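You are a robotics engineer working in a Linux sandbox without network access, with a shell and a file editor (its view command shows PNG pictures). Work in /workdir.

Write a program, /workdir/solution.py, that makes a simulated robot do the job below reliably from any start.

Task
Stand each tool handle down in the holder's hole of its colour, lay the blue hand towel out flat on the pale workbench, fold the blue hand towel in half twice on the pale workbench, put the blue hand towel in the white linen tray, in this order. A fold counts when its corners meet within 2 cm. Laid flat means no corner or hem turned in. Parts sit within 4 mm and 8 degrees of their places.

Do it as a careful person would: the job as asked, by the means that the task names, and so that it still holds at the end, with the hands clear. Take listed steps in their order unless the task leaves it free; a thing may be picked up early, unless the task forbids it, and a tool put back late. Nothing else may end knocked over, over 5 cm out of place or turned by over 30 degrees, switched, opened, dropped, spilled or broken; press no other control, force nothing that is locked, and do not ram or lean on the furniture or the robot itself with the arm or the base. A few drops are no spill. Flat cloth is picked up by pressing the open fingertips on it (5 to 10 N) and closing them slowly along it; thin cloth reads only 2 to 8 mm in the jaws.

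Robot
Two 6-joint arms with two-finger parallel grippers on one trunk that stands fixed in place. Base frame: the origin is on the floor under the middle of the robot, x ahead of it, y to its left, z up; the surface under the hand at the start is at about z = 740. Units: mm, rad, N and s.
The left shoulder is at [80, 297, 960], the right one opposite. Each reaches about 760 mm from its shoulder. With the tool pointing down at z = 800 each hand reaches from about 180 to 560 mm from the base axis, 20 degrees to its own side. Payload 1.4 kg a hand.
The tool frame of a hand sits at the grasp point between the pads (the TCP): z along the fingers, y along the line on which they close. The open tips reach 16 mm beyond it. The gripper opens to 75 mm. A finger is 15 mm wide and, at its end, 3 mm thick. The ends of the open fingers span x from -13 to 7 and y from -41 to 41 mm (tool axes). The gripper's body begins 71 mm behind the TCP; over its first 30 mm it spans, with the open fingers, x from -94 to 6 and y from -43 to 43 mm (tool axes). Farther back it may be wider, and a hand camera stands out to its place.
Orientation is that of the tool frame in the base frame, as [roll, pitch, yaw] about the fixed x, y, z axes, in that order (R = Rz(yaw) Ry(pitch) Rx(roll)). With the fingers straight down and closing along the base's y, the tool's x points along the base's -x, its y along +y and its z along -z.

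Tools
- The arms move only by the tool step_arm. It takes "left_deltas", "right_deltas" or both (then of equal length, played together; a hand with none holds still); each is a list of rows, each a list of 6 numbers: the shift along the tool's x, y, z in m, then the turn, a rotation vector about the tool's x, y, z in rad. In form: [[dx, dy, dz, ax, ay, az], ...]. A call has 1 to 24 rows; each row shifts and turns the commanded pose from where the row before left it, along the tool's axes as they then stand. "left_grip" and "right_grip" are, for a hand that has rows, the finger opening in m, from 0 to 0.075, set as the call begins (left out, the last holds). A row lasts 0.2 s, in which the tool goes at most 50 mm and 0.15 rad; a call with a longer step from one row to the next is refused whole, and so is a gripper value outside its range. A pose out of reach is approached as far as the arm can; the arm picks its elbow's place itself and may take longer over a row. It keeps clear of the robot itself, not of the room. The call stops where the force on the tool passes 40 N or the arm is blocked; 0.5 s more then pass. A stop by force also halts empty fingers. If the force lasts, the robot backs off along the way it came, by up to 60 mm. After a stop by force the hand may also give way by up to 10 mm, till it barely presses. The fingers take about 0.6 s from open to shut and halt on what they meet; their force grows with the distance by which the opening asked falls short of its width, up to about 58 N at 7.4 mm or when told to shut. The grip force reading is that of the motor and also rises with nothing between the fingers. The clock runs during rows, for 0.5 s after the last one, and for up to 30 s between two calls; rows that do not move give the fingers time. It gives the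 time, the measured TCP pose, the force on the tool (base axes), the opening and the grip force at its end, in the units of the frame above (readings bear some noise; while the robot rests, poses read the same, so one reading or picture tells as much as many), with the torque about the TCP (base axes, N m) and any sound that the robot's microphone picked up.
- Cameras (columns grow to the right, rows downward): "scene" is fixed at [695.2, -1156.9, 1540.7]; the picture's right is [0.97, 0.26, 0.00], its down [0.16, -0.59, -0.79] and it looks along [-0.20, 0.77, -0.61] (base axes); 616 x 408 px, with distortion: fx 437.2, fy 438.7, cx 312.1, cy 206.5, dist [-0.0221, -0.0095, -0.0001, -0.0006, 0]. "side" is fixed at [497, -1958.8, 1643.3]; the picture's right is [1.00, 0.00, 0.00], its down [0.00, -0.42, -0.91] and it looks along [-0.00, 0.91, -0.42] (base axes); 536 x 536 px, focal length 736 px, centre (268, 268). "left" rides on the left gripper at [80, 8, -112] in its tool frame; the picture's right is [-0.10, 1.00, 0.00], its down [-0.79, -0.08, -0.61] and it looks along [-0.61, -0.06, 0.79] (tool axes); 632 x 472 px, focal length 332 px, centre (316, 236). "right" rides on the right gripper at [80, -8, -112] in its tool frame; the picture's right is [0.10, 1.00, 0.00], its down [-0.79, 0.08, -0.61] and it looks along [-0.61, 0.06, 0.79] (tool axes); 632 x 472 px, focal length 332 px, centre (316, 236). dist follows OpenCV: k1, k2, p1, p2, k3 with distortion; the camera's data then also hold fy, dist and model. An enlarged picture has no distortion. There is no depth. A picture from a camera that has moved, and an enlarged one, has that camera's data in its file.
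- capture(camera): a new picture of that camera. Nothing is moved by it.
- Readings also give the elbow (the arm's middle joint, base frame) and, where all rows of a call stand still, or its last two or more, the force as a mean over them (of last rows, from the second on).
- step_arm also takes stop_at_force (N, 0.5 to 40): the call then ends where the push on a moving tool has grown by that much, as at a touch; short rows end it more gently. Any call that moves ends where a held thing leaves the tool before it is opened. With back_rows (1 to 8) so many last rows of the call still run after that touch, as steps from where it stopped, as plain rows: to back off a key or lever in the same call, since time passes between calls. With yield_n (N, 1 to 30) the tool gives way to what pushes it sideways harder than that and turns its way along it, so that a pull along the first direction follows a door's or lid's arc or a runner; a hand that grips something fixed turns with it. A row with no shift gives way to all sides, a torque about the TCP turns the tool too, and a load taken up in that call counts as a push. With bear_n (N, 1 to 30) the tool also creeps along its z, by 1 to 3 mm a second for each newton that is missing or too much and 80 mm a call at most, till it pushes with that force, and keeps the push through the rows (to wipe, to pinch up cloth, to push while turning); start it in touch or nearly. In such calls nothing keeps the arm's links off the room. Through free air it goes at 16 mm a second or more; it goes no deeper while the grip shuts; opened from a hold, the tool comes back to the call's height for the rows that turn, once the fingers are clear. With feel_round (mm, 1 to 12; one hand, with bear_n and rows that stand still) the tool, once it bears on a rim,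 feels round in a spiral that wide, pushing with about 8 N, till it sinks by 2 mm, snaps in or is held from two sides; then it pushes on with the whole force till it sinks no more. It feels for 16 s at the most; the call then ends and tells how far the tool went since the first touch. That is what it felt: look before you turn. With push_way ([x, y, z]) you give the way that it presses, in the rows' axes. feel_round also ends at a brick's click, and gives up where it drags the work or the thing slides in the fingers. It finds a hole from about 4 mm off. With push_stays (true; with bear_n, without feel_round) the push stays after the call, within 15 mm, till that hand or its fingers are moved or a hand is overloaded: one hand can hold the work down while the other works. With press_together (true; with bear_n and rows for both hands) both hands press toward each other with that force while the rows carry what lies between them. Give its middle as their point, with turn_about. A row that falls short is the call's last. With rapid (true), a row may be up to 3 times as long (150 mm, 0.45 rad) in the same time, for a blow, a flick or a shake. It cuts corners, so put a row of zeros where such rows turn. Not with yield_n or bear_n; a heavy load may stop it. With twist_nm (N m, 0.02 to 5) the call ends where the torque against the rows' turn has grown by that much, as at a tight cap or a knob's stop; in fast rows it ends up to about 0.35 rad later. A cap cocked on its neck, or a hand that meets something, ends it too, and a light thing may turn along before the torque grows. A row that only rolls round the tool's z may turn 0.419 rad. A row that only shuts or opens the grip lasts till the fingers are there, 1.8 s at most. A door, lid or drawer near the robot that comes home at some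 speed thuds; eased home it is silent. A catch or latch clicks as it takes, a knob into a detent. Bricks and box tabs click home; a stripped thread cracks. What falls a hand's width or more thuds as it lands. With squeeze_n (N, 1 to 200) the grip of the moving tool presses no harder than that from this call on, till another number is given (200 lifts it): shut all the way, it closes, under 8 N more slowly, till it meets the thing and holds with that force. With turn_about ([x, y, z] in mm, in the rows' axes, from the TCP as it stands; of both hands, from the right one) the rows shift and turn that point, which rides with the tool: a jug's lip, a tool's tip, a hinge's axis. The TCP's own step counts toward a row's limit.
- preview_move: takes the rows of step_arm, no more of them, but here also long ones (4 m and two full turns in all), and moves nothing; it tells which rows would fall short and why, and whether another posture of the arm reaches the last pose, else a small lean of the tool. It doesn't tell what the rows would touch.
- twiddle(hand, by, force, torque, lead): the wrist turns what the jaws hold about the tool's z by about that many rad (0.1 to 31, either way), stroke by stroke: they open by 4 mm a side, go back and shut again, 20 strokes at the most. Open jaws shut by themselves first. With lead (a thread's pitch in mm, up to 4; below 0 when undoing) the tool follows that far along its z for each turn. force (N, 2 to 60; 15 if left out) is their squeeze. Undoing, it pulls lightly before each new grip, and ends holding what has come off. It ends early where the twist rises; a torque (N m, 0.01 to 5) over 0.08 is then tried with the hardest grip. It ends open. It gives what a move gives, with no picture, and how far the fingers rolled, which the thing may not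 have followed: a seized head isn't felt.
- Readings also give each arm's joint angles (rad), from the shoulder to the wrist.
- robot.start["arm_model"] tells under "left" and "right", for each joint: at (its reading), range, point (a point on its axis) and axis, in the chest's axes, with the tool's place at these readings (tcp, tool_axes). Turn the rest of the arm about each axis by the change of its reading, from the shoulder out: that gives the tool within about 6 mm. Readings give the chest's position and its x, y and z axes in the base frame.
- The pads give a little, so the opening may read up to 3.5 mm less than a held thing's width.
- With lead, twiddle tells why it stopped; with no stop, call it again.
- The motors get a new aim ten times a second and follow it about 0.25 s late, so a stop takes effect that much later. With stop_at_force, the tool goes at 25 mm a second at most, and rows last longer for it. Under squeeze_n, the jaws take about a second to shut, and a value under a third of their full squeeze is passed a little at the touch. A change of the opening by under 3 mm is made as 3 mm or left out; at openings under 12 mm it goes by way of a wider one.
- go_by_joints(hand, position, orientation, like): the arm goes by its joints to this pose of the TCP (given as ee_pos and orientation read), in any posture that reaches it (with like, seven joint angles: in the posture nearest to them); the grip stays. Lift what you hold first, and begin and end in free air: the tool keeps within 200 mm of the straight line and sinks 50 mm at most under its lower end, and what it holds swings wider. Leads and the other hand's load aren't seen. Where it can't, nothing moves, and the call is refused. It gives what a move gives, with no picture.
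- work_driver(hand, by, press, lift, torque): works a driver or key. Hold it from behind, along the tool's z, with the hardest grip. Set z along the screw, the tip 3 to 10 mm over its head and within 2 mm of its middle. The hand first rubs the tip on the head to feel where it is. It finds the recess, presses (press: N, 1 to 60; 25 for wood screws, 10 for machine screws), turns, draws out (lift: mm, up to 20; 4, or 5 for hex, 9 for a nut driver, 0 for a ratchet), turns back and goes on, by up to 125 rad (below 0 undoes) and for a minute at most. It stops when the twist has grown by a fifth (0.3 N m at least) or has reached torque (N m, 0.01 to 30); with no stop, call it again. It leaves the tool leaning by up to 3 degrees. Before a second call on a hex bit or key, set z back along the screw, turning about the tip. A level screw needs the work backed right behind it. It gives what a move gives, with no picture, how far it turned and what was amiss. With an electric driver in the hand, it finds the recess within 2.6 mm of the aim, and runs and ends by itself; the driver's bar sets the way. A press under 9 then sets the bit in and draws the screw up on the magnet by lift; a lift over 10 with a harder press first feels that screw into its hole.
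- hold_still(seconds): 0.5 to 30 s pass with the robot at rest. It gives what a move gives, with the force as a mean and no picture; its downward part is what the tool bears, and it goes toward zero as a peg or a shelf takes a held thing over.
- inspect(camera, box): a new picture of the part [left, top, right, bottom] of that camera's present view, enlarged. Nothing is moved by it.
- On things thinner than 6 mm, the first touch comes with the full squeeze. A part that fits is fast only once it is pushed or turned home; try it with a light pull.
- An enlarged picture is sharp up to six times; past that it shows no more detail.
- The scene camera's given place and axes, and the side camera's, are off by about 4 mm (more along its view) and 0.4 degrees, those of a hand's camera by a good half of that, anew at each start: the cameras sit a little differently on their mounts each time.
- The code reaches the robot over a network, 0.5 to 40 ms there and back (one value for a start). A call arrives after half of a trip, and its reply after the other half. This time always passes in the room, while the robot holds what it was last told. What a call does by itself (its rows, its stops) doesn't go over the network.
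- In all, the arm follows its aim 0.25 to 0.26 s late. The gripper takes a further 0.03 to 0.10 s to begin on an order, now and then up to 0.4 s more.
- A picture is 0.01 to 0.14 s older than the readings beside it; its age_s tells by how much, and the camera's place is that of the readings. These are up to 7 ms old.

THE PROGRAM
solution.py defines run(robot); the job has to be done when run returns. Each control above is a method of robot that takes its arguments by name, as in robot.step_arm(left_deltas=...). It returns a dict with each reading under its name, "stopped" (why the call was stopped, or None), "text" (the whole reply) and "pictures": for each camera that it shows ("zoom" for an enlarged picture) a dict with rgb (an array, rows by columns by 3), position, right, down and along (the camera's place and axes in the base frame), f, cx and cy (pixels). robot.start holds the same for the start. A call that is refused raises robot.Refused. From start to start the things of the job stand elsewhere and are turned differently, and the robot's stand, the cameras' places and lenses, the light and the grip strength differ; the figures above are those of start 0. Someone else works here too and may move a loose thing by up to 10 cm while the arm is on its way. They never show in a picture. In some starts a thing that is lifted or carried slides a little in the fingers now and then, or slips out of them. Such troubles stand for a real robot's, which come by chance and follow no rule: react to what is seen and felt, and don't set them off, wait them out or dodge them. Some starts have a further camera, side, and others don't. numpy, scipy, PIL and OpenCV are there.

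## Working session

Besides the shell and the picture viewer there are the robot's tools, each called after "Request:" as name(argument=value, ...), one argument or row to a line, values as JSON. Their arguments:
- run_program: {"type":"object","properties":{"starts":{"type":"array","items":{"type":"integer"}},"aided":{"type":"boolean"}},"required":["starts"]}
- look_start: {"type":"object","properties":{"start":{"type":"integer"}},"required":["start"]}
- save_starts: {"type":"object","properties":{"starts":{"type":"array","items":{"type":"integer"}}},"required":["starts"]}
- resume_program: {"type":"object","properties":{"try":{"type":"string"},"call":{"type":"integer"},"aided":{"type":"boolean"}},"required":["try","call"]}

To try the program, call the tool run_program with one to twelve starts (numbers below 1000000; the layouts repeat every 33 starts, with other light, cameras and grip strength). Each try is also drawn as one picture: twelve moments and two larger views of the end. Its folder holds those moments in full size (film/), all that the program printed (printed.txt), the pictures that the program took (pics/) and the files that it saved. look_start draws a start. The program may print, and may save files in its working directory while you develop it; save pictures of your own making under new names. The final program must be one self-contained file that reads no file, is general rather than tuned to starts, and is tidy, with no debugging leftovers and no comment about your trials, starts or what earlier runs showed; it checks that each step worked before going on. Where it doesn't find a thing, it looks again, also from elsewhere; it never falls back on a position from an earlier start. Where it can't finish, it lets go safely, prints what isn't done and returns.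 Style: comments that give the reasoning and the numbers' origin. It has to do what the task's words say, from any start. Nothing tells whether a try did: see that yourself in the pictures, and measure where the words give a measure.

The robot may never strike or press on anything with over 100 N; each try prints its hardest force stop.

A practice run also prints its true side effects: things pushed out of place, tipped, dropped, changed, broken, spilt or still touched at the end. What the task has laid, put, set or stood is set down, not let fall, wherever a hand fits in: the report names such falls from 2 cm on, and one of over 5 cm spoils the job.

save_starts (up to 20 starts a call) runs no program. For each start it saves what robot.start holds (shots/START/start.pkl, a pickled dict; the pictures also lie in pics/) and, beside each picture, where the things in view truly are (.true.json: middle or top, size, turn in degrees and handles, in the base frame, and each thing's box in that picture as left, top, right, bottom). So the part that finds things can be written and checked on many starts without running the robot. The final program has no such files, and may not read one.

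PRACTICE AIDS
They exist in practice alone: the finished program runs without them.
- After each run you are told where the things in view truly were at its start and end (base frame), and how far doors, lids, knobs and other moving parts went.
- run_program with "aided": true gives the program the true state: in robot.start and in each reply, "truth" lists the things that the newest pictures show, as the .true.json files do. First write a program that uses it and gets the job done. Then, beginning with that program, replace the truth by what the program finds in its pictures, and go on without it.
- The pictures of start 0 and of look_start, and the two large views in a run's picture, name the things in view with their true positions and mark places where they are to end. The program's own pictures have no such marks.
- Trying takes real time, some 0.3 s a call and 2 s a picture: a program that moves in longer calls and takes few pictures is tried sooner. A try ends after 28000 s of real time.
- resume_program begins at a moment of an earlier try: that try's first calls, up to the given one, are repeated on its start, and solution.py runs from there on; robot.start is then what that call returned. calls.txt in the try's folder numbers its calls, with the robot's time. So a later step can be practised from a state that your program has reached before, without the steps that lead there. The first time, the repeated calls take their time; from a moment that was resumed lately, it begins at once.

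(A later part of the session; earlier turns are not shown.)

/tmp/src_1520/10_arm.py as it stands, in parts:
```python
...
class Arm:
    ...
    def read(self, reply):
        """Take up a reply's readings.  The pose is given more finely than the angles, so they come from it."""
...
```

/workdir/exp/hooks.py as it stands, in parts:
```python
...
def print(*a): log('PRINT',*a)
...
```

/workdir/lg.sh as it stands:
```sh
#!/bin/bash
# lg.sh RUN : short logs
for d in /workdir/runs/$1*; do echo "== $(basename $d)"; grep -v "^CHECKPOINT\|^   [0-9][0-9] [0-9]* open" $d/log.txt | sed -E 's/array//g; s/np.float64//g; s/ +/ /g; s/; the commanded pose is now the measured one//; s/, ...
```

```bash
cd /workdir && ./lg.sh 127 170 | grep -v " taken \|^ *tray\| preview \|calibrated"
```

```text
== 127_start496
edge 181.5 limit 187.8218057540468 tray (([ 398.2, -502.4]), 2.8624050617218018)
 34 [[438, -85], [466, -171, 789], [339, -223], [176, -31, 734]] open 0.35 top 802.0 pairs 268 145 spread 327
 54 [[438, -87], [466, -169, 789], [263, -166], [335, 119]] open 0.35 top 792.0 pairs 230 209 spread 320
 take [(([328., 105.]), -21, -90.0, 4), (([ 263., -148.]), -4, 90.0, 4)]
 fingers 31.1@11/30.2@11 24.9@10/24.4@10 18.8@11/19.0@11 12.6@11/13.2@12 2.2@10/2.2@11
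 held [2.2, 2.2]
 99 [[700, 137], [702, -153], [238, -159], [227, 137]] open 0.98 top 755.0 pairs 473 464 spread 557
 121 [[700, 137], [702, -153], [231, -158], [225, 137]] open 0.99 top 747.0 pairs 475 471 spread 558
 take [(([460., 125.]), 1, -90.0, 4), (([ 462., -138.]), 1, 90.0, 4)]
 fingers 31.4@10/31.1@10 24.6@10/25.2@11 19.0@11/18.5@10 13.2@10/13.2@11 2.8@10/2.8@11
 held [2.8, 2.8]
 150 hang [-1 7 3] [-9 -6 5] pitch [-9, 4] elbow [1.02, 1.38] F [5, 4]
 154 laid [-11 1 0] [-8 -4 0] pitch [-11, 14] elbow [1.85, 0.63] F [2, 7]
 166 [[240, -38], [493, -185], [492, -194], [234, -46]] open 0.51 top 756.0 pairs 10 9 spread 297
 aim left along -1.3 inward 6.0
 take [(([467., 64.]), -30, -90.0, 4)]
 fingers 31.1@9 25.8@10 19.3@11 12.9@9 4.8@10
 held [2.0]
 aim right along -2.6 inward 2.0
 take [(([373., -98.]), -30, 90.0, 18)]
 fingers 36.7@23 30.8@22 25.2@22 18.8@24 11.5@23 4.2@24
 held [3.9]
 211 hang [-2 -1 0] [10 -1 2] [19 9 5] pitch [27, 20] elbow [0.79, 1.15] F [7, 6]
 215 laid [-7 -3 0] [1 1 2] [-1 -1 3] pitch [53, 49] elbow [2.35, 2.74] F [2, 3]
 227 [[517, -147], [518, -146], [516, -147], [510, -150]] open 0.27 top 759.0 pairs 8 2 spread 9
STOW short bench 0
 228 before along [0. 3. 4. 3.] across [31. 38. 39. 37.] z [-259. -259. -257. -256.] spread 9
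 take [(([ 477., -147.]), 91, 270.0, 8)]
 fingers 40.3@16 34.2@16 28.0@17 22.1@16 16.2@17 10.6@17
 held [10.4]
PRINT the towel: the fingers keep missing the cloth, or a layer of it
 262 [[510, -143], [522, -116], [518, -106], [502, -145]] open 0.25 top 770.0 pairs 9 12 spread 42
STOW short bench 1
 263 before along [ 3. 4. 31. 41.] across [25. 33. 45. 41.] z [-256. -260. -259. -254.] spread 42
 take [(([ 471., -139.]), 91, 270.0, 8)]
 ! 272 ['stopped in row 2 (right hand): the held thing left the tool']
 fingers 40.6@13 34.4@7 28.0@13 22.1@14 16.2@17 7.8@17
 held [7.6]
 285 held along [-10. -10. -4. -2.] across [34. 44. 54. 51.] z [-7. 12. -6. -0.] spread 21
 288 hang along [ -2. -14. -2. 1.] across [38. 45. 57. 51.] z [-3. 14. 2. 9.] spread 22
 294 laid along [-2. -3. -3. 8.] across [33. 45. 52. 47.] z [-11. 6. -11. -6.] spread 21
 307 [[502, -147], [512, -124], [508, -126], [491, -148]] open 0.28 top 758.0 pairs 11 7 spread 32
STOW long tray 0
 312 tray [[502, -147], [512, -124], [508, -126], [491, -148]] open 0.28 top 758.0 pairs 11 7 spread 32
 313 before along [319. 322. 346. 343.] across [-33. -22. -16. -19.] z [-254. -255. -258. -253.] spread 32
 take [(([ 462., -142.]), 83, 270.0, 8)]
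 ! 326 ['stopped in row 2 (right hand): the held thing left the tool']
 ! 334 ['stopped in row 1 (right hand): the held thing left the tool']
 fingers 64.1@14 60.5@15 54.3@8 47.6@13 42.3@15 35.8@1 29.7@10 24.1@13 16.5@15 4.8@16
 held [4.5]
PRINT the towel: the fingers keep missing the cloth, or a layer of it
 356 [[506, -147], [520, -124], [524, -109], [493, -142]] open 0.26 top 765.0 pairs 14 16 spread 45
STOW long tray 1
 361 tray [[506, -147], [520, -124], [524, -109], [493, -142]] open 0.26 top 765.0 pairs 14 16 spread 45
 362 before along [329. 325. 349. 364.] across [-12. 2. 14. 17.] z [-253. -255. -260. -257.] spread 45
 take [(([ 469., -136.]), 87, 270.0, 8)]
 fingers 66.1@15 60.2@15 54.0@16 48.2@17 42.3@17 36.1@16 29.7@17 24.1@18 17.6@18 5.9@16
 held [5.6]
PRINT the towel: the fingers keep missing the cloth, or a layer of it
 ! 395 ["right hand out of reach, approached as far as the arm can: row 1 (row 1: the arm can't take that pose from this posture; short by 0.0 mm and 0.052 rad)"]
 406 [[507, -127], [526, -114, 761], [530, -90, 751], [488, -103]] open 0.26 top 766.0 pairs 31 26 spread 45
STOW long tray 2
 411 tray [[507, -127], [526, -114, 761], [530, -90, 751], [488, -103]] open 0.26 top 766.0 pairs 31 26 spread 45
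 412 before along [371. 347. 360. 384.] across [ 3. 22. 41. 45.] z [-259. -259. -239. -249.] spread 45
 take [(([ 474., -125.]), 90, 270.0, 8)]
 ! 432 ['stopped in row 2 (right hand): the held thing left the tool']
 fingers 66.1@14 58.8@15 54.3@16 47.6@16 41.4@10 35.8@14 30.5@15 23.0@16 18.5@18 8.4@16
 held [6.7]
 447 held along [ -3. -6. -15. -6.] across [25. 34. 51. 56.] z [-16. -15. 32. 18.] spread 56
 451 hang along [ 9. 7. -18. -2.] across [19. 28. 48. 52.] z [-15. -14. 27. 16.] spread 58
 456 laid along [-0. -3. -8. 1.] across [17. 27. 53. 54.] z [-20. -20. 24. 7.] spread 57
 463 tray [[243, -554], [250, -577, 761], [275, -579, 755], [273, -535]] open 0.26 top 774.0 pairs 36 26 spread 50
PRINT left over ['fold the towel twice']
== 127_start497
edge 171.0 limit 134.81009426974543 tray (([ 414.9, -438.1]), -5.492317199707031)
 35 [[438, -135], [466, -221, 789], [339, -272], [176, -81, 734]] open 0.35 top 802.0 pairs 268 145 spread 327
 55 [[438, -136], [465, -220, 789], [231, -216], [336, 56]] open 0.36 top 798.0 pairs 217 239 spread 308
 take [(([316., 44.]), -39, -90.0, 4), (([ 222., -202.]), -7, 90.0, 4)]
 fingers 31.4@10/31.2@10 23.4@10/23.4@11 17.7@11/17.3@10 11.4@11/12.2@11 3.0@10/3.4@11
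 held [2.7, 2.3]
 102 [[712, 81], [711, -210], [246, -211], [243, 85]] open 0.99 top 753.0 pairs 469 465 spread 553
 124 [[712, 81], [711, -210], [238, -211], [236, 84]] open 1.0 top 747.0 pairs 476 473 spread 559
 take [(([463., 68.]), 0, -82.0, 4), (([ 461., -194.]), 0, 90.0, 4)]
 fingers 29.4@8/29.3@9 24.5@9/24.5@10 17.9@10/17.9@10 12.0@10/12.2@10 2.9@10/2.3@10
 held [2.1, 2.3]
 155 hang [-2 6 2] [-16 -5 4] pitch [-11, 1] elbow [0.77, 1.29] F [4, 4]
 159 laid [-9 1 0] [-8 -2 0] pitch [-11, 8] elbow [1.72, 0.71] F [2, 8]
 172 [[246, -88], [496, -240], [493, -248], [240, -94]] open 0.51 top 756.0 pairs 8 9 spread 296
 aim left along -2.0 inward 10.5
 take [(([464., 8.]), -31, -90.0, 13)]
 fingers 29.8@7 24.1@9 17.7@10 13.1@10 2.3@11
 held [2.1]
 aim right along -1.6 inward -0.5
 take [(([ 367., -155.]), -31, 90.0, 8)]
 ! 213 ['stopped in row 2 (right hand): the held thing left the tool']
 fingers 36.3@22 29.4@23 24.1@24 17.3@25 12.7@14 3.2@20
 held [3.2]
 222 hang [-2 4 2] [11 0 0] [18 4 6] pitch [27, 22] elbow [0.71, 1.22] F [8, 5]
 226 laid [-16 -2 2] [-1 1 1] [-5 -1 6] pitch [52, 53] elbow [2.27, 2.79] F [2, 3]
 239 [[531, -198], [531, -197], [527, -199], [516, -200]] open 0.26 top 759.0 pairs 15 6 spread 15
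STOW long bench 0
 240 before along [3. 5. 6. 4.] across [35. 50. 50. 46.] z [-255. -258. -256. -252.] spread 15
 take [(([ 481., -202.]), 90, 270.0, 8)]
 ! 254 ['stopped in row 1 (right hand): the held thing left the tool']
 ! 262 ['stopped in row 2 (right hand): the held thing left the tool']
 fingers 66.1@15 59.9@1 52.4@8 47.9@13 40.7@15 34.6@15 28.7@8 23.0@12 17.5@15 7.6@17
 held [6.7]
 273 held along [-8. -3. -5. -6.] across [35. 49. 54. 49.] z [-14. -18. -9. -8.] spread 20
 276 hang along [ 1. 8. 1. -1.] across [36. 53. 56. 50.] z [-21. -13. -2. -3.] spread 28
 282 laid along [-7. 2. -0. -1.] across [27. 44. 51. 46.] z [-26. -28. -16. -14.] spread 27
 296 [[504, -177], [506, -192], [499, -197], [487, -193]] open 0.24 top 770.0 pairs 23 9 spread 23
STOW short tray 0
 301 tray [[504, -177], [506, -192], [499, -197], [487, -193]] open 0.24 top 770.0 pairs 23 9 spread 23
 302 before along [200. 216. 201. 196.] across [ 1. 18. 20. 13.] z [-260. -260. -256. -258.] spread 23
 take [(([ 456., -196.]), 89, 270.0, 8)]
 ! 317 ['stopped in row 2 (right hand): the held thing left the tool']
 fingers 40.7@16 34.4@16 26.4@16 20.7@9 15.6@14 8.4@16
 held [8.4]
 326 held along [-8. -3. -7. -5.] across [34. 50. 56. 48.] z [-19. -17. -7. -14.] spread 25
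 330 hang along [11. 14. 7. 10.] across [ 4. 33. 40. 30.] z [-31. -20. -12. -16.] spread 41
 335 laid along [-1. 8. 4. 5.] across [ 1. 31. 38. 28.] z [-31. -25. -16. -20.] spread 40
 342 tray [[297, -491], [297, -493], [296, -484], [297, -473]] open 0.24 top 776.0 pairs 18 9 spread 20
PRINT left over ['fold the towel twice']
== 127_start499
edge 175.5 limit 187.30610813462692 tray (([ 393.1, -487.5]), 9.039482116699219)
 34 [[438, -85], [466, -171, 789], [339, -223], [176, -31, 734]] open 0.35 top 802.0 pairs 268 145 spread 327
 54 [[438, -87], [465, -170, 789], [266, -138], [338, 118]] open 0.33 top 792.0 pairs 228 207 spread 318
 take [(([324., 104.]), -30, -90.0, 8), (([ 261., -121.]), -5, 90.0, 4)]
 fingers 31.3@10/31.5@10 25.2@11/24.5@11 18.9@11/17.2@10 12.8@11/13.1@10 2.2@10/2.4@11
 held [2.2, 2.2]
 100 [[705, 133], [705, -157], [243, -163], [239, 132]] open 0.99 top 755.0 pairs 466 462 spread 549
 121 [[705, 133], [705, -157], [233, -162], [230, 131]] open 1.0 top 749.0 pairs 475 472 spread 557
 take [(([461., 120.]), 1, -90.0, 4), (([ 462., -144.]), 1, 90.0, 4)]
 fingers 29.2@9/29.2@10 23.5@9/23.6@10 17.7@10/17.9@10 11.2@10/11.4@11 2.7@10/2.7@10
 held [2.7, 2.7]
 150 hang [-2 2 2] [-5 -7 6] pitch [-9, 4] elbow [0.99, 1.36] F [1, 4]
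 154 laid [-8 -3 0] [-5 -5 0] pitch [-11, 13] elbow [1.86, 0.5] F [2, 7]
 166 [[243, -46], [499, -190], [500, -197], [241, -54]] open 0.51 top 756.0 pairs 8 7 spread 298
 aim left along -0.9 inward 6.0
 take [(([467., 60.]), -29, -90.0, 4)]
 fingers 29.2@8 23.3@10 17.5@9 12.1@10 3.2@10
 held [3.2]
 aim right along -0.2 inward 7.0
 take [(([ 379., -101.]), -29, 90.0, 18)]
 ! 201 ['stopped in row 2 (right hand): the held thing left the tool']
 fingers 37.1@21 29.8@23 23.8@23 19.0@16 11.7@21 3.2@24
 held [3.1]
 212 hang [ 1 -1 11] [8 3 0] [10 0 9] pitch [28, 20] elbow [0.85, 1.13] F [7, 5]
 216 laid [-17 -5 0] [2 3 0] [-3 -2 1] pitch [54, 48] elbow [2.34, 2.74] F [2, 3]
 228 [[509, -162], [512, -159], [507, -164], [492, -167]] open 0.26 top 761.0 pairs 18 7 spread 22
STOW long bench 0
 229 before along [-16. -10. -6. -12.] across [17. 33. 36. 32.] z [-259. -259. -259. -257.] spread 22
 take [(([ 464., -162.]), 87, 270.0, 8)]
 ! 242 ['stopped in row 1 (right hand): the held thing left the tool']
 ! 250 ['stopped in row 2 (right hand): the held thing left the tool']
 ! 256 ['stopped in row 2 (right hand): the held thing left the tool']
 fingers 66.5@15 60.4@2 54.2@8 48.5@13 40.6@14 34.9@16 29.8@8 22.8@13 17.2@15 8.5@16
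 held [8.3]
 261 held along [-1. -3. -7. -8.] across [28. 41. 47. 45.] z [-19. -19. -11. -13.] spread 22
 264 hang along [ 9. 10. -1. -0.] across [29. 45. 49. 49.] z [-21. -10. -3. -6.] spread 29
 270 laid along [-7. 0. -5. -6.] across [18. 35. 44. 43.] z [-28. -29. -17. -20.] spread 28
 283 [[497, -139], [502, -136], [500, -139], [480, -126]] open 0.23 top 774.0 pairs 21 4 spread 24
STOW short tray 0
 288 tray [[497, -139], [502, -136], [500, -139], [480, -126]] open 0.23 top 774.0 pairs 21 4 spread 24
 289 before along [328. 315. 319. 316.] across [-14. 3. 8. 6.] z [-261. -261. -259. -260.] spread 24
 take [(([ 452., -139.]), 89, 270.0, 8)]
 ! 301 ['stopped in row 1 (right hand): the held thing left the tool']
 fingers 38.6@15 32.6@1 26.5@9 21.9@13 17.2@15 8.0@16
 held [7.5]
 312 held along [ -6. -3. -8. -10.] across [28. 48. 53. 52.] z [-19. -17. -7. -15.] spread 28
 316 hang along [9. 8. 3. 5.] across [14. 39. 44. 43.] z [-26. -17. -9. -17.] spread 35
 321 laid along [ 0. 3. -0. -2.] across [10. 36. 42. 39.] z [-31. -25. -16. -24.] spread 36
 328 tray [[285, -565], [277, -567], [274, -564], [278, -535]] open 0.24 top 776.0 pairs 31 5 spread 32
PRINT left over ['fold the towel twice']
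== 127_start502
edge 183.0 limit 237.17607425932226 tray (([ 376. , -347.1]), -0.49391937255859375)
 34 [[438, -35], [466, -121, 789], [339, -173], [176, 19, 734]] open 0.35 top 802.0 pairs 268 145 spread 327
 54 [[438, -37], [464, -118, 789], [230, -91], [351, 176]] open 0.38 top 791.0 pairs 230 240 spread 319
 take [(([343., 164.]), -39, -90.0, 4), (([234., -72.]), -13, 90.0, 4)]
 fingers 31.0@10/31.3@10 24.8@11/25.1@11 18.6@11/18.9@10 12.4@11/12.7@11 4.0@11/2.2@11
 held [2.2, 2.2]
 98 [[698, 190], [700, -101], [232, -111], [229, 185]] open 0.99 top 753.0 pairs 469 468 spread 555
 118 [[698, 190], [700, -101], [232, -111], [229, 185]] open 0.99 top 753.0 pairs 469 468 spread 555
 take [(([461., 175.]), 1, -90.0, 4), (([463., -89.]), 1, 90.0, 4)]
 fingers 30.7@9/29.4@9 25.4@10/22.9@9 18.6@10/19.5@10 12.4@11/13.0@10 2.2@11/2.2@10
 held [1.9, 2.2]
 147 hang [-1 5 5] [-11 -6 5] pitch [-8, 4] elbow [1.15, 1.31] F [2, 5]
 151 laid [-8 -1 -1] [-9 -4 0] pitch [-11, 17] elbow [1.93, 0.73] F [3, 5]
 163 [[241, -35], [500, -170], [498, -180], [237, -41]] open 0.51 top 756.0 pairs 7 10 spread 296
 aim left along -0.3 inward 12.0
 take [(([466., 73.]), -28, -90.0, 13)]
 fingers 31.0@8 24.5@10 18.9@11 13.0@11 1.9@11
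 held [1.9]
 aim right along -1.8 inward 1.5
 take [(([378., -90.]), -28, 90.0, 8)]
 fingers 36.9@22 30.4@23 25.1@23 19.2@23 12.7@23 5.3@24
 held [3.1]
 209 hang [ 0 -2 1] [13 2 0] [22 9 6] pitch [23, 21] elbow [1.08, 0.64] F [5, 8]
 213 laid [-19 14 0] [2 0 1] [ 0 -1 2] pitch [51, 53] elbow [2.66, 2.44] F [3, 3]
 225 [[518, -94], [519, -94], [518, -95], [498, -80]] open 0.26 top 764.0 pairs 24 2 spread 25
STOW short bench 0
 226 before along [21. 6. 6. 5.] across [17. 36. 37. 36.] z [-261. -261. -260. -259.] spread 25
 take [(([480., -97.]), 92, 270.0, 8)]
 ! 241 ['stopped in row 2 (right hand): the held thing left the tool']
 fingers 38.4@14 32.5@16 28.2@14 21.7@7 15.8@11 6.5@15
 held [6.5]
 250 held along [-0. -8. -6. -5.] across [ 5. 29. 30. 33.] z [-20. -9. -5. 11.] spread 42
 253 hang along [ -4. -3. -2. -14.] across [ 4. 31. 33. 25.] z [-29. 1. 4. 18.] spread 52
 259 laid along [-11. -1. -0. -1.] across [-4. 28. 30. 29.] z [-33. -14. -11. 9.] spread 54
 272 [[488, -92], [490, -90, 753], [486, -100, 758], [464, -73]] open 0.25 top 766.0 pairs 32 12 spread 39
STOW long tray 0
 276 tray [[488, -92], [490, -90, 753], [486, -100, 758], [464, -73]] open 0.25 top 766.0 pairs 32 12 spread 39
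 277 before along [234. 220. 223. 212.] across [-69. -41. -39. -41.] z [-261. -253. -249. -244.] spread 39
 take [(([448., -88.]), 79, 270.0, 8)]
 ! 289 ['stopped in row 1 (right hand): the held thing left the tool']
 fingers 66.3@15 60.1@2 53.6@12 48.0@14 41.9@15 35.6@16 30.4@17 24.2@17 18.0@16 7.8@15
 held [7.8]
 308 held along [-3. -6. -4. -7.] across [20. 44. 44. 47.] z [-15. 13. 20. 13.] spread 42
 312 hang along [ 3. -3. -3. -6.] across [14. 45. 45. 45.] z [-19. 3. 11. 5.] spread 44
 317 laid along [-2. -3. 0. -5.] across [12. 43. 44. 43.] z [-20. 3. 10. 5.] spread 44
 323 tray [[228, -412], [225, -412], [271, -417, 762], [247, -391]] open 0.22 top 786.0 pairs 28 49 spread 49
PRINT left over []
== 127_start515
edge 225.0 limit 137.11290149401503 tray (([ 432.3, -493.4]), -16.32685089111328)
 35 [[488, -135], [516, -221, 789], [389, -273], [226, -81, 734]] open 0.35 top 802.0 pairs 268 145 spread 327
 58 [[488, -136], [516, -220, 789], [292, -189], [398, 57]] open 0.33 top 794.0 pairs 213 231 spread 304
 take [(([382., 40.]), -23, -90.0, 4), (([ 288., -174.]), -14, 90.0, 4)]
 fingers 31.4@10/31.0@11 23.4@11/25.0@11 17.3@10/16.6@11 12.6@11/11.4@10 2.2@10/2.7@10
 held [2.2, 2.7]
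 102 [[711, 106], [721, -186], [260, -200], [243, 87]] open 0.98 top 756.0 pairs 468 461 spread 550
 126 [[711, 106], [721, -186], [244, -200], [240, 89]] open 0.99 top 747.0 pairs 471 477 spread 558
 take [(([470., 85.]), 1, -90.0, 4), (([ 475., -179.]), 1, 90.0, 4)]
 fingers 29.1@8/29.4@9 25.4@10/24.6@10 18.6@11/18.7@11 11.5@9/11.7@11 2.6@10/0.0@10
 fingers 29.4@9 23.7@10 17.9@11 12.5@10 1.9@9
 held [2.6, 1.9]
 173 hang [-1 2 1] [-16 -7 3] pitch [-11, 0] elbow [0.73, 1.25] F [6, 2]
 177 laid [-9 -4 0] [-9 -3 1] pitch [-10, 8] elbow [1.67, 0.63] F [1, 11]
 190 [[248, -81], [491, -246], [489, -255], [246, -91]] open 0.51 top 756.0 pairs 10 9 spread 297
 aim left along -2.8 inward 8.0
 take [(([474., 5.]), -34, -90.0, 13)]
 fingers 29.3@7 23.7@8 18.1@9 11.4@10 2.2@10
 held [2.2]
 aim right along -0.7 inward 0.0
 take [(([ 371., -153.]), -34, 90.0, 13)]
 ! 229 ['stopped in row 1 (right hand): the held thing left the tool']
 fingers 35.4@23 29.9@23 24.0@2 17.4@15 12.5@22 3.8@24
 held [3.7]
 240 hang [1 0 6] [39 -4 -2] [50 -2 -3] pitch [27, 21] elbow [0.73, 1.28] F [5, 5]
 244 laid [-23 16 0] [1 1 3] [ 3 -1 8] pitch [53, 51] elbow [2.26, 2.84] F [2, 3]
 257 [[518, -204], [520, -203], [522, -205], [495, -188]] open 0.26 top 774.0 pairs 28 6 spread 33
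STOW long bench 0
 258 before along [18. 3. 5. 3.] across [14. 38. 40. 43.] z [-258. -258. -255. -250.] spread 33
 take [(([ 476., -206.]), 87, 270.0, 8)]
 ! 272 ['stopped in row 1 (right hand): the held thing left the tool']
 ! 282 ['stopped in row 2 (right hand): the held thing left the tool']
 fingers 66.9@15 60.6@15 52.5@2 46.2@8 41.4@13 34.9@15 29.4@16 22.6@16 17.0@8 8.6@13
 held [8.5]
 289 held along [-1. -2. -4. -5.] across [15. 49. 50. 50.] z [-19. -9. 1. 1.] spread 41
 292 hang along [ 5. -0. -4. -5.] across [27. 50. 49. 48.] z [-23. -5. 4. 4.] spread 36
 298 laid along [-5. -3. -1. -2.] across [20. 47. 49. 48.] z [-28. -17. -6. -5.] spread 37
 312 [[507, -201], [505, -202], [504, -202], [472, -177]] open 0.24 top 777.0 pairs 42 3 spread 42
STOW short tray 0
 317 tray [[507, -201], [505, -202], [504, -202], [472, -177]] open 0.24 top 777.0 pairs 42 3 spread 42
 318 before along [286. 267. 265. 265.] across [-48. -10. -12. -13.] z [-260. -260. -260. -257.] spread 42
 take [(([ 460., -194.]), 84, 270.0, 8)]
 ! 332 ['stopped in row 1 (right hand): the held thing left the tool']
 fingers 38.9@16 33.6@17 26.9@1 21.0@12 13.9@14 8.3@17
 held [8.2]
 341 held along [-0. -5. -5. -6.] across [16. 54. 53. 50.] z [-20. -16. -12. -16.] spread 39
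 345 hang along [14. 10. 6. 8.] across [ 5. 38. 38. 33.] z [-30. -24. -21. -23.] spread 35
 350 laid along [ 3. 3. -2. -1.] across [ 5. 36. 36. 32.] z [-34. -28. -22. -24.] spread 34
 357 tray [[302, -524], [301, -524], [302, -519], [332, -493]] open 0.24 top 778.0 pairs 43 5 spread 44
PRINT left over ['fold the towel twice']
```

```bash
cd /workdir && ls runs/127_start497/pics | head -400 | tr '\n' ' ' | cut -c1-3000; ls runs/127_start497; sed -n 215,232p runs/127_start497/calls.txt | cut -c1-200
```

```text
000_left.json 000_left.png 000_right.json 000_right.png 000_scene.json 000_scene.png 000_side.json 000_side.png 002_left.json 002_left.png 003_right.json 003_right.png 006_left.json 006_left.png 007_right.json 007_right.png 009_left.json 009_left.png 010_right.json 010_right.png 012_left.json 012_left.png 013_right.json 013_right.png 016_left.json 016_left.png 017_right.json 017_right.png 019_left.json 019_left.png 020_right.json 020_right.png 023_left.json 023_left.png 024_right.json 024_right.png 026_left.json 026_left.png 027_right.json 027_right.png 031_left.json 031_left.png 032_right.json 032_right.png 035_left.json 035_left.png 036_right.json 036_right.png 040_left.json 040_left.png 041_right.json 041_right.png 047_left.json 047_left.png 057_left.json 057_left.png 058_right.json 058_right.png 060_left.json 060_left.png 061_right.json 061_right.png 065_left.json 065_left.png 066_right.json 066_right.png 071_left.json 071_left.png 072_right.json 072_right.png 095_zoom.json 095_zoom.png 096_zoom.json 096_zoom.png 113_left.json 113_left.png 114_right.json 114_right.png 117_left.json 117_left.png 118_right.json 118_right.png 121_left.json 121_left.png 122_right.json 122_right.png 127_left.json 127_left.png 128_right.json 128_right.png 138_left.json 138_left.png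 139_right.json 139_right.png 141_left.json 141_left.png 142_right.json 142_right.png 146_left.json 146_left.png 147_right.json 147_right.png 152_left.json 152_left.png 153_right.json 153_right.png 176_zoom.json 176_zoom.png 177_zoom.json 177_zoom.png 182_right.json 182_right.png 186_right.json 186_right.png 192_left.json 192_left.png 193_right.json 193_right.png 195_left.json 195_left.png 196_right.json 196_right.png 200_left.json 200_left.png 201_right.json 201_right.png 205_left.json 205_left.png 206_right.json 206_right.png 207_left.json 207_left.png 230_zoom.json 230_zoom.png 231_right.json 231_right.png 251_zoom.json 251_zoom.png 254_right.json 254_right.png 259_right.json 259_right.png 264_left.json 264_left.png 265_right.json 265_right.png 267_left.json 267_left.png 268_right.json 268_right.png 272_left.json 272_left.png 273_right.json 273_right.png 274_right.json 274_right.png 278_right.json 278_right.png 307_zoom.json 307_zoom.png 308_right.json 308_right.png 312_right.json 312_right.png 313_scene.json 313_scene.png 314_zoom.json 314_zoom.png 318_right.json 318_right.png 325_left.json 325_left.png 326_right.json 326_right.png 328_left.json 328_left.png 329_right.json 329_right.png 332_left.json 332_left.png 333_right.json 333_right.png 335_right.json 335_right.png 338_right.json 338_right.png 339_right.json 339_right.png 344_right.json 344_right.png 364_zoom.json 364_zoom.png 365_right.json 365_right.png 369_right.json 369_right.png 370_zoom.json 370_zoom.png 374_right.json 374_right.png 379_right.json 379_right.png 382_right.json 382_right.png 
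calls.txt
chart_01.png
chart_02.png
chart_03.png
chart_04.png
chart_05.png
chart_06.png
chart_07.png
cp_01.pkl
cp_02.pkl
cp_03.pkl
cp_04.pkl
cp_05.pkl
cp_06.pkl
cp_07.pkl
cp_cal.pkl
film
film.png
log.txt
pics
printed.txt
sheet.png
solution.py
views_01.pkl
views_02.pkl
views_03.pkl
views_04.pkl
views_05.pkl
views_06.pkl
views_07.pkl
views_cal.pkl
views_t08.pkl
views_t09.pkl
215 291.9 s step_arm
216 292.7 s step_arm
217 293.8 s step_arm
218 294.7 s step_arm
219 294.8 s inspect
220 299.0 s step_arm
221 302.0 s hold_still
222 302.1 s capture
223 304.6 s hold_still
224 307.9 s step_arm
225 311.0 s hold_still
226 311.0 s capture
227 312.5 s step_arm
228 314.1 s step_arm
229 315.6 s step_arm
230 318.2 s step_arm
231 318.2 s capture
232 318.2 s capture
```

View /workdir/runs/127_start497/sheet.png

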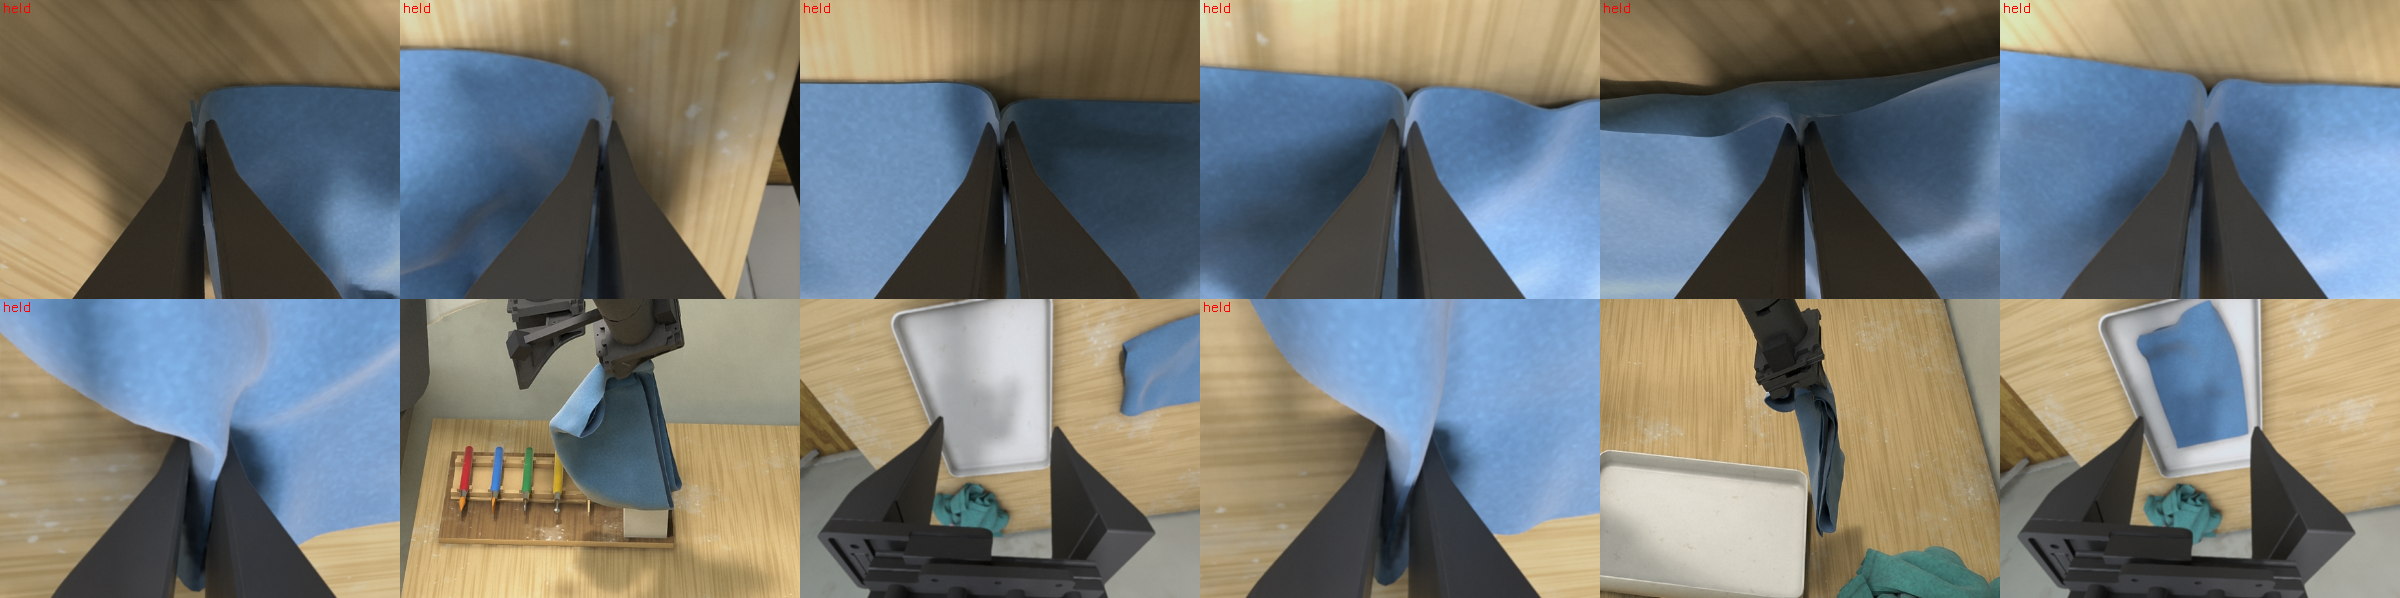

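```bash
cd /workdir && cat > /tmp/a.py <<'E'
import cv2,numpy as np,glob,re,os
rows=[]
for s in (496,497,499,502,515):
    d=f'runs/127_start{s}'
    log=open(d+'/log.txt').read()
    ns=[int(m) for m in re.findall(r'(\d+) (?:hang|laid) \[',log)][2:4]
    # map call number to picture: count picture-producing calls
    calls=[l.split() for l in open(d+'/calls.txt')]
    pics=sorted(glob.glob(d+'/pics/*.png'),key=lambda p:int(os.path.basename(p).split('_')[0]))
    pics=[p for p in pics if not os.path.basename(p).startswith('000')]
    pc=[int(c[0]) for c in calls if c[-1] in('capture','inspect')]
    m=dict(zip(pc,pics)); print(s,len(pc),len(pics),[m[n] for n in ns])
    ch=cv2.imread(d+'/chart_06.png')[150:500]
    rows.append(np.hstack([cv2.resize(cv2.imread(m[n]),(468,350)) for n in ns]+[ch]))
cv2.imwrite('/tmp/m.png',np.vstack(rows))
E
python3 /tmp/a.py
```

```text
496 129 129 ['runs/127_start496/pics/242_right.png', 'runs/127_start496/pics/246_right.png']
497 98 98 ['runs/127_start497/pics/254_right.png', 'runs/127_start497/pics/259_right.png']
499 98 98 ['runs/127_start499/pics/242_right.png', 'runs/127_start499/pics/247_right.png']
502 96 96 ['runs/127_start502/pics/238_right.png', 'runs/127_start502/pics/243_right.png']
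515 98 98 ['runs/127_start515/pics/274_right.png', 'runs/127_start515/pics/279_right.png']
```

View /tmp/m.png

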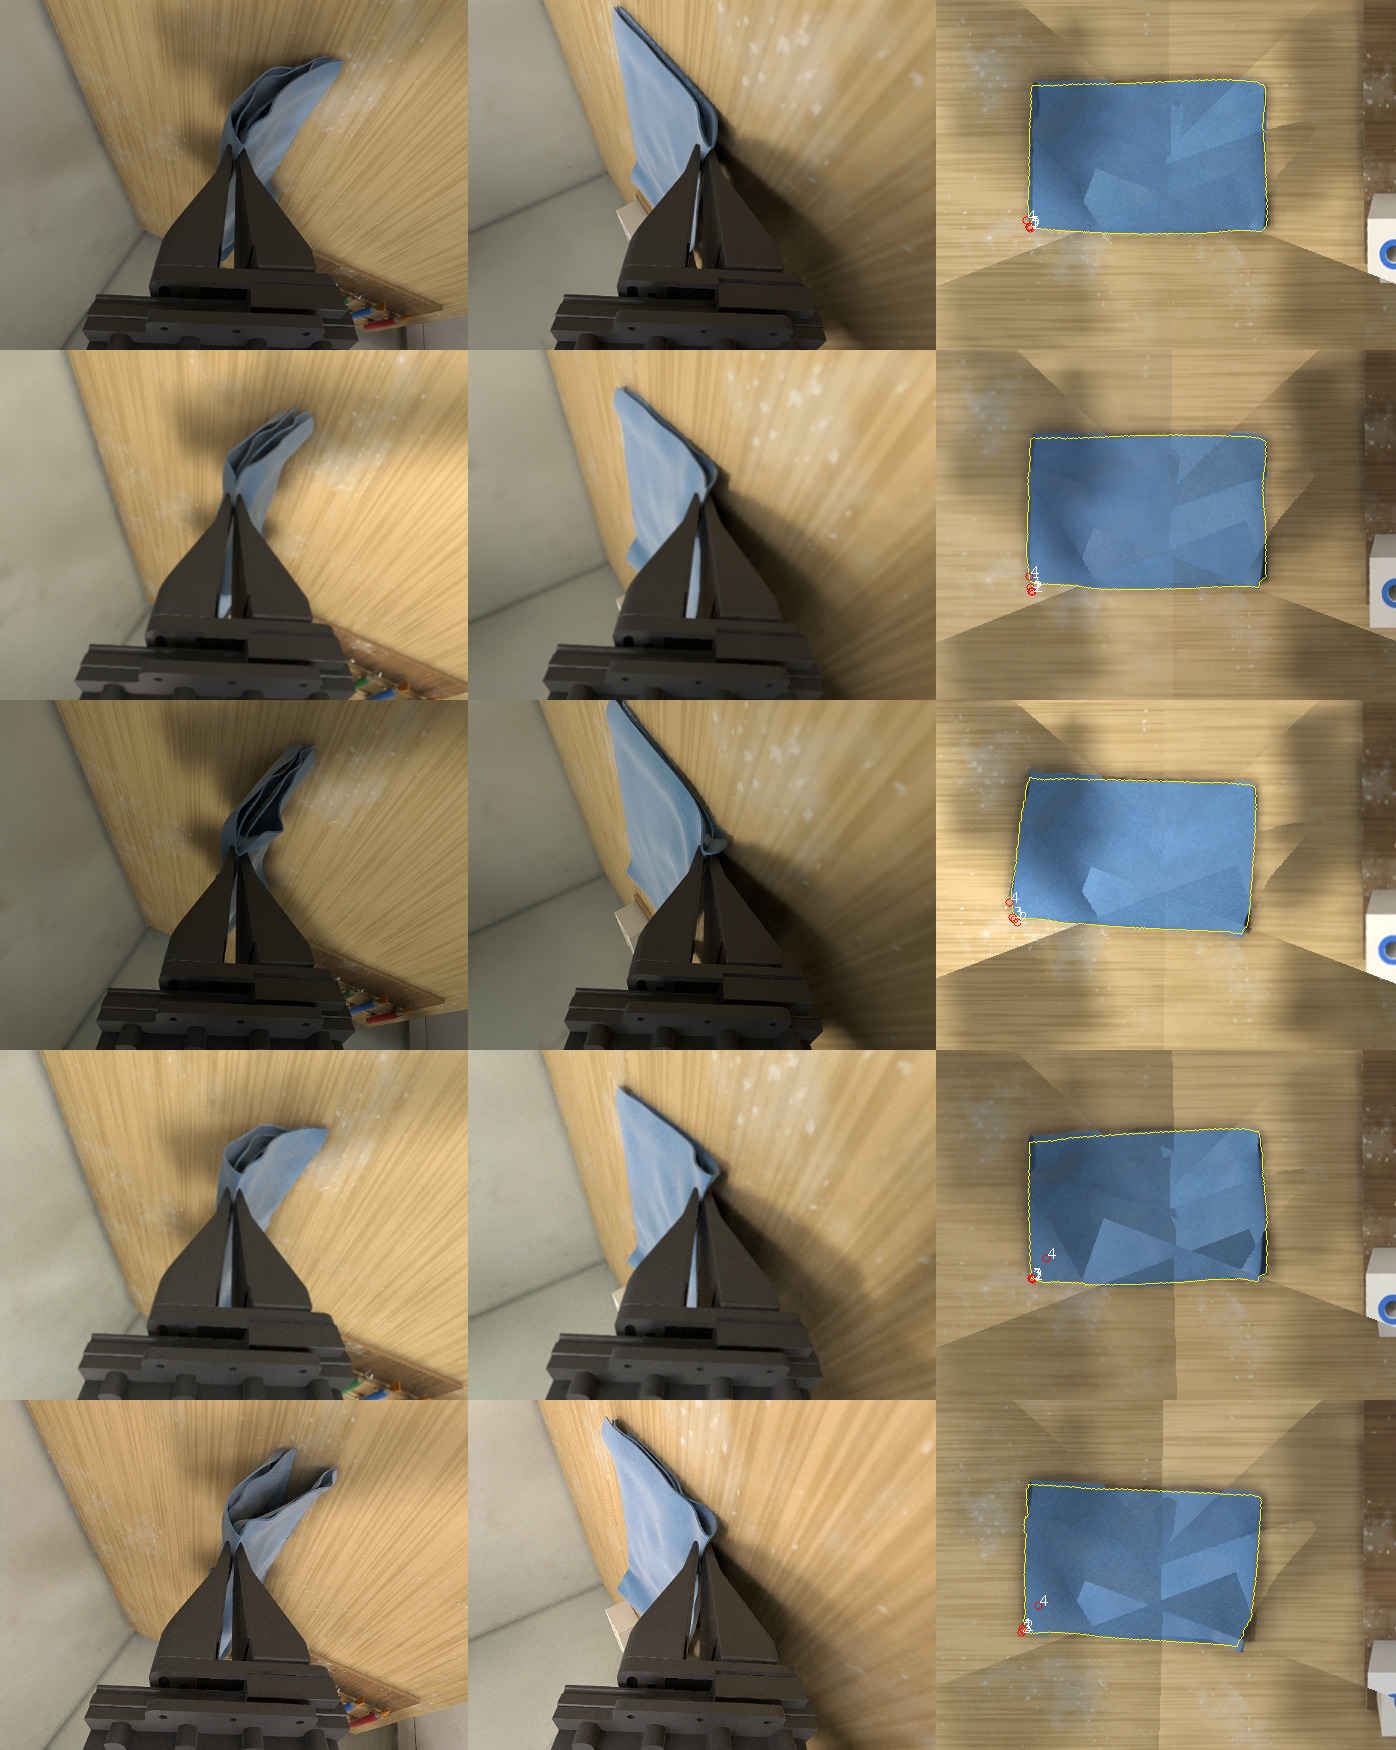

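```bash
cd /workdir && python3 - <<'E'
import cv2,numpy as np
P=['runs/127_start497/pics/254_right.png', 'runs/127_start497/pics/259_right.png','runs/127_start499/pics/242_right.png', 'runs/127_start499/pics/247_right.png']
ims=[]
for k,p in enumerate(P):
    im=cv2.imread(p); im=im[0:260,260:470] if k%2==0 else im[0:260,170:380]
    im=(255*(im/255.)**0.7).astype(np.uint8); ims.append(cv2.resize(im,None,fx=2.4,fy=2.4,interpolation=cv2.INTER_CUBIC))
cv2.imwrite('/tmp/m.png',np.hstack(ims))
E
```

```text
(no output)
```

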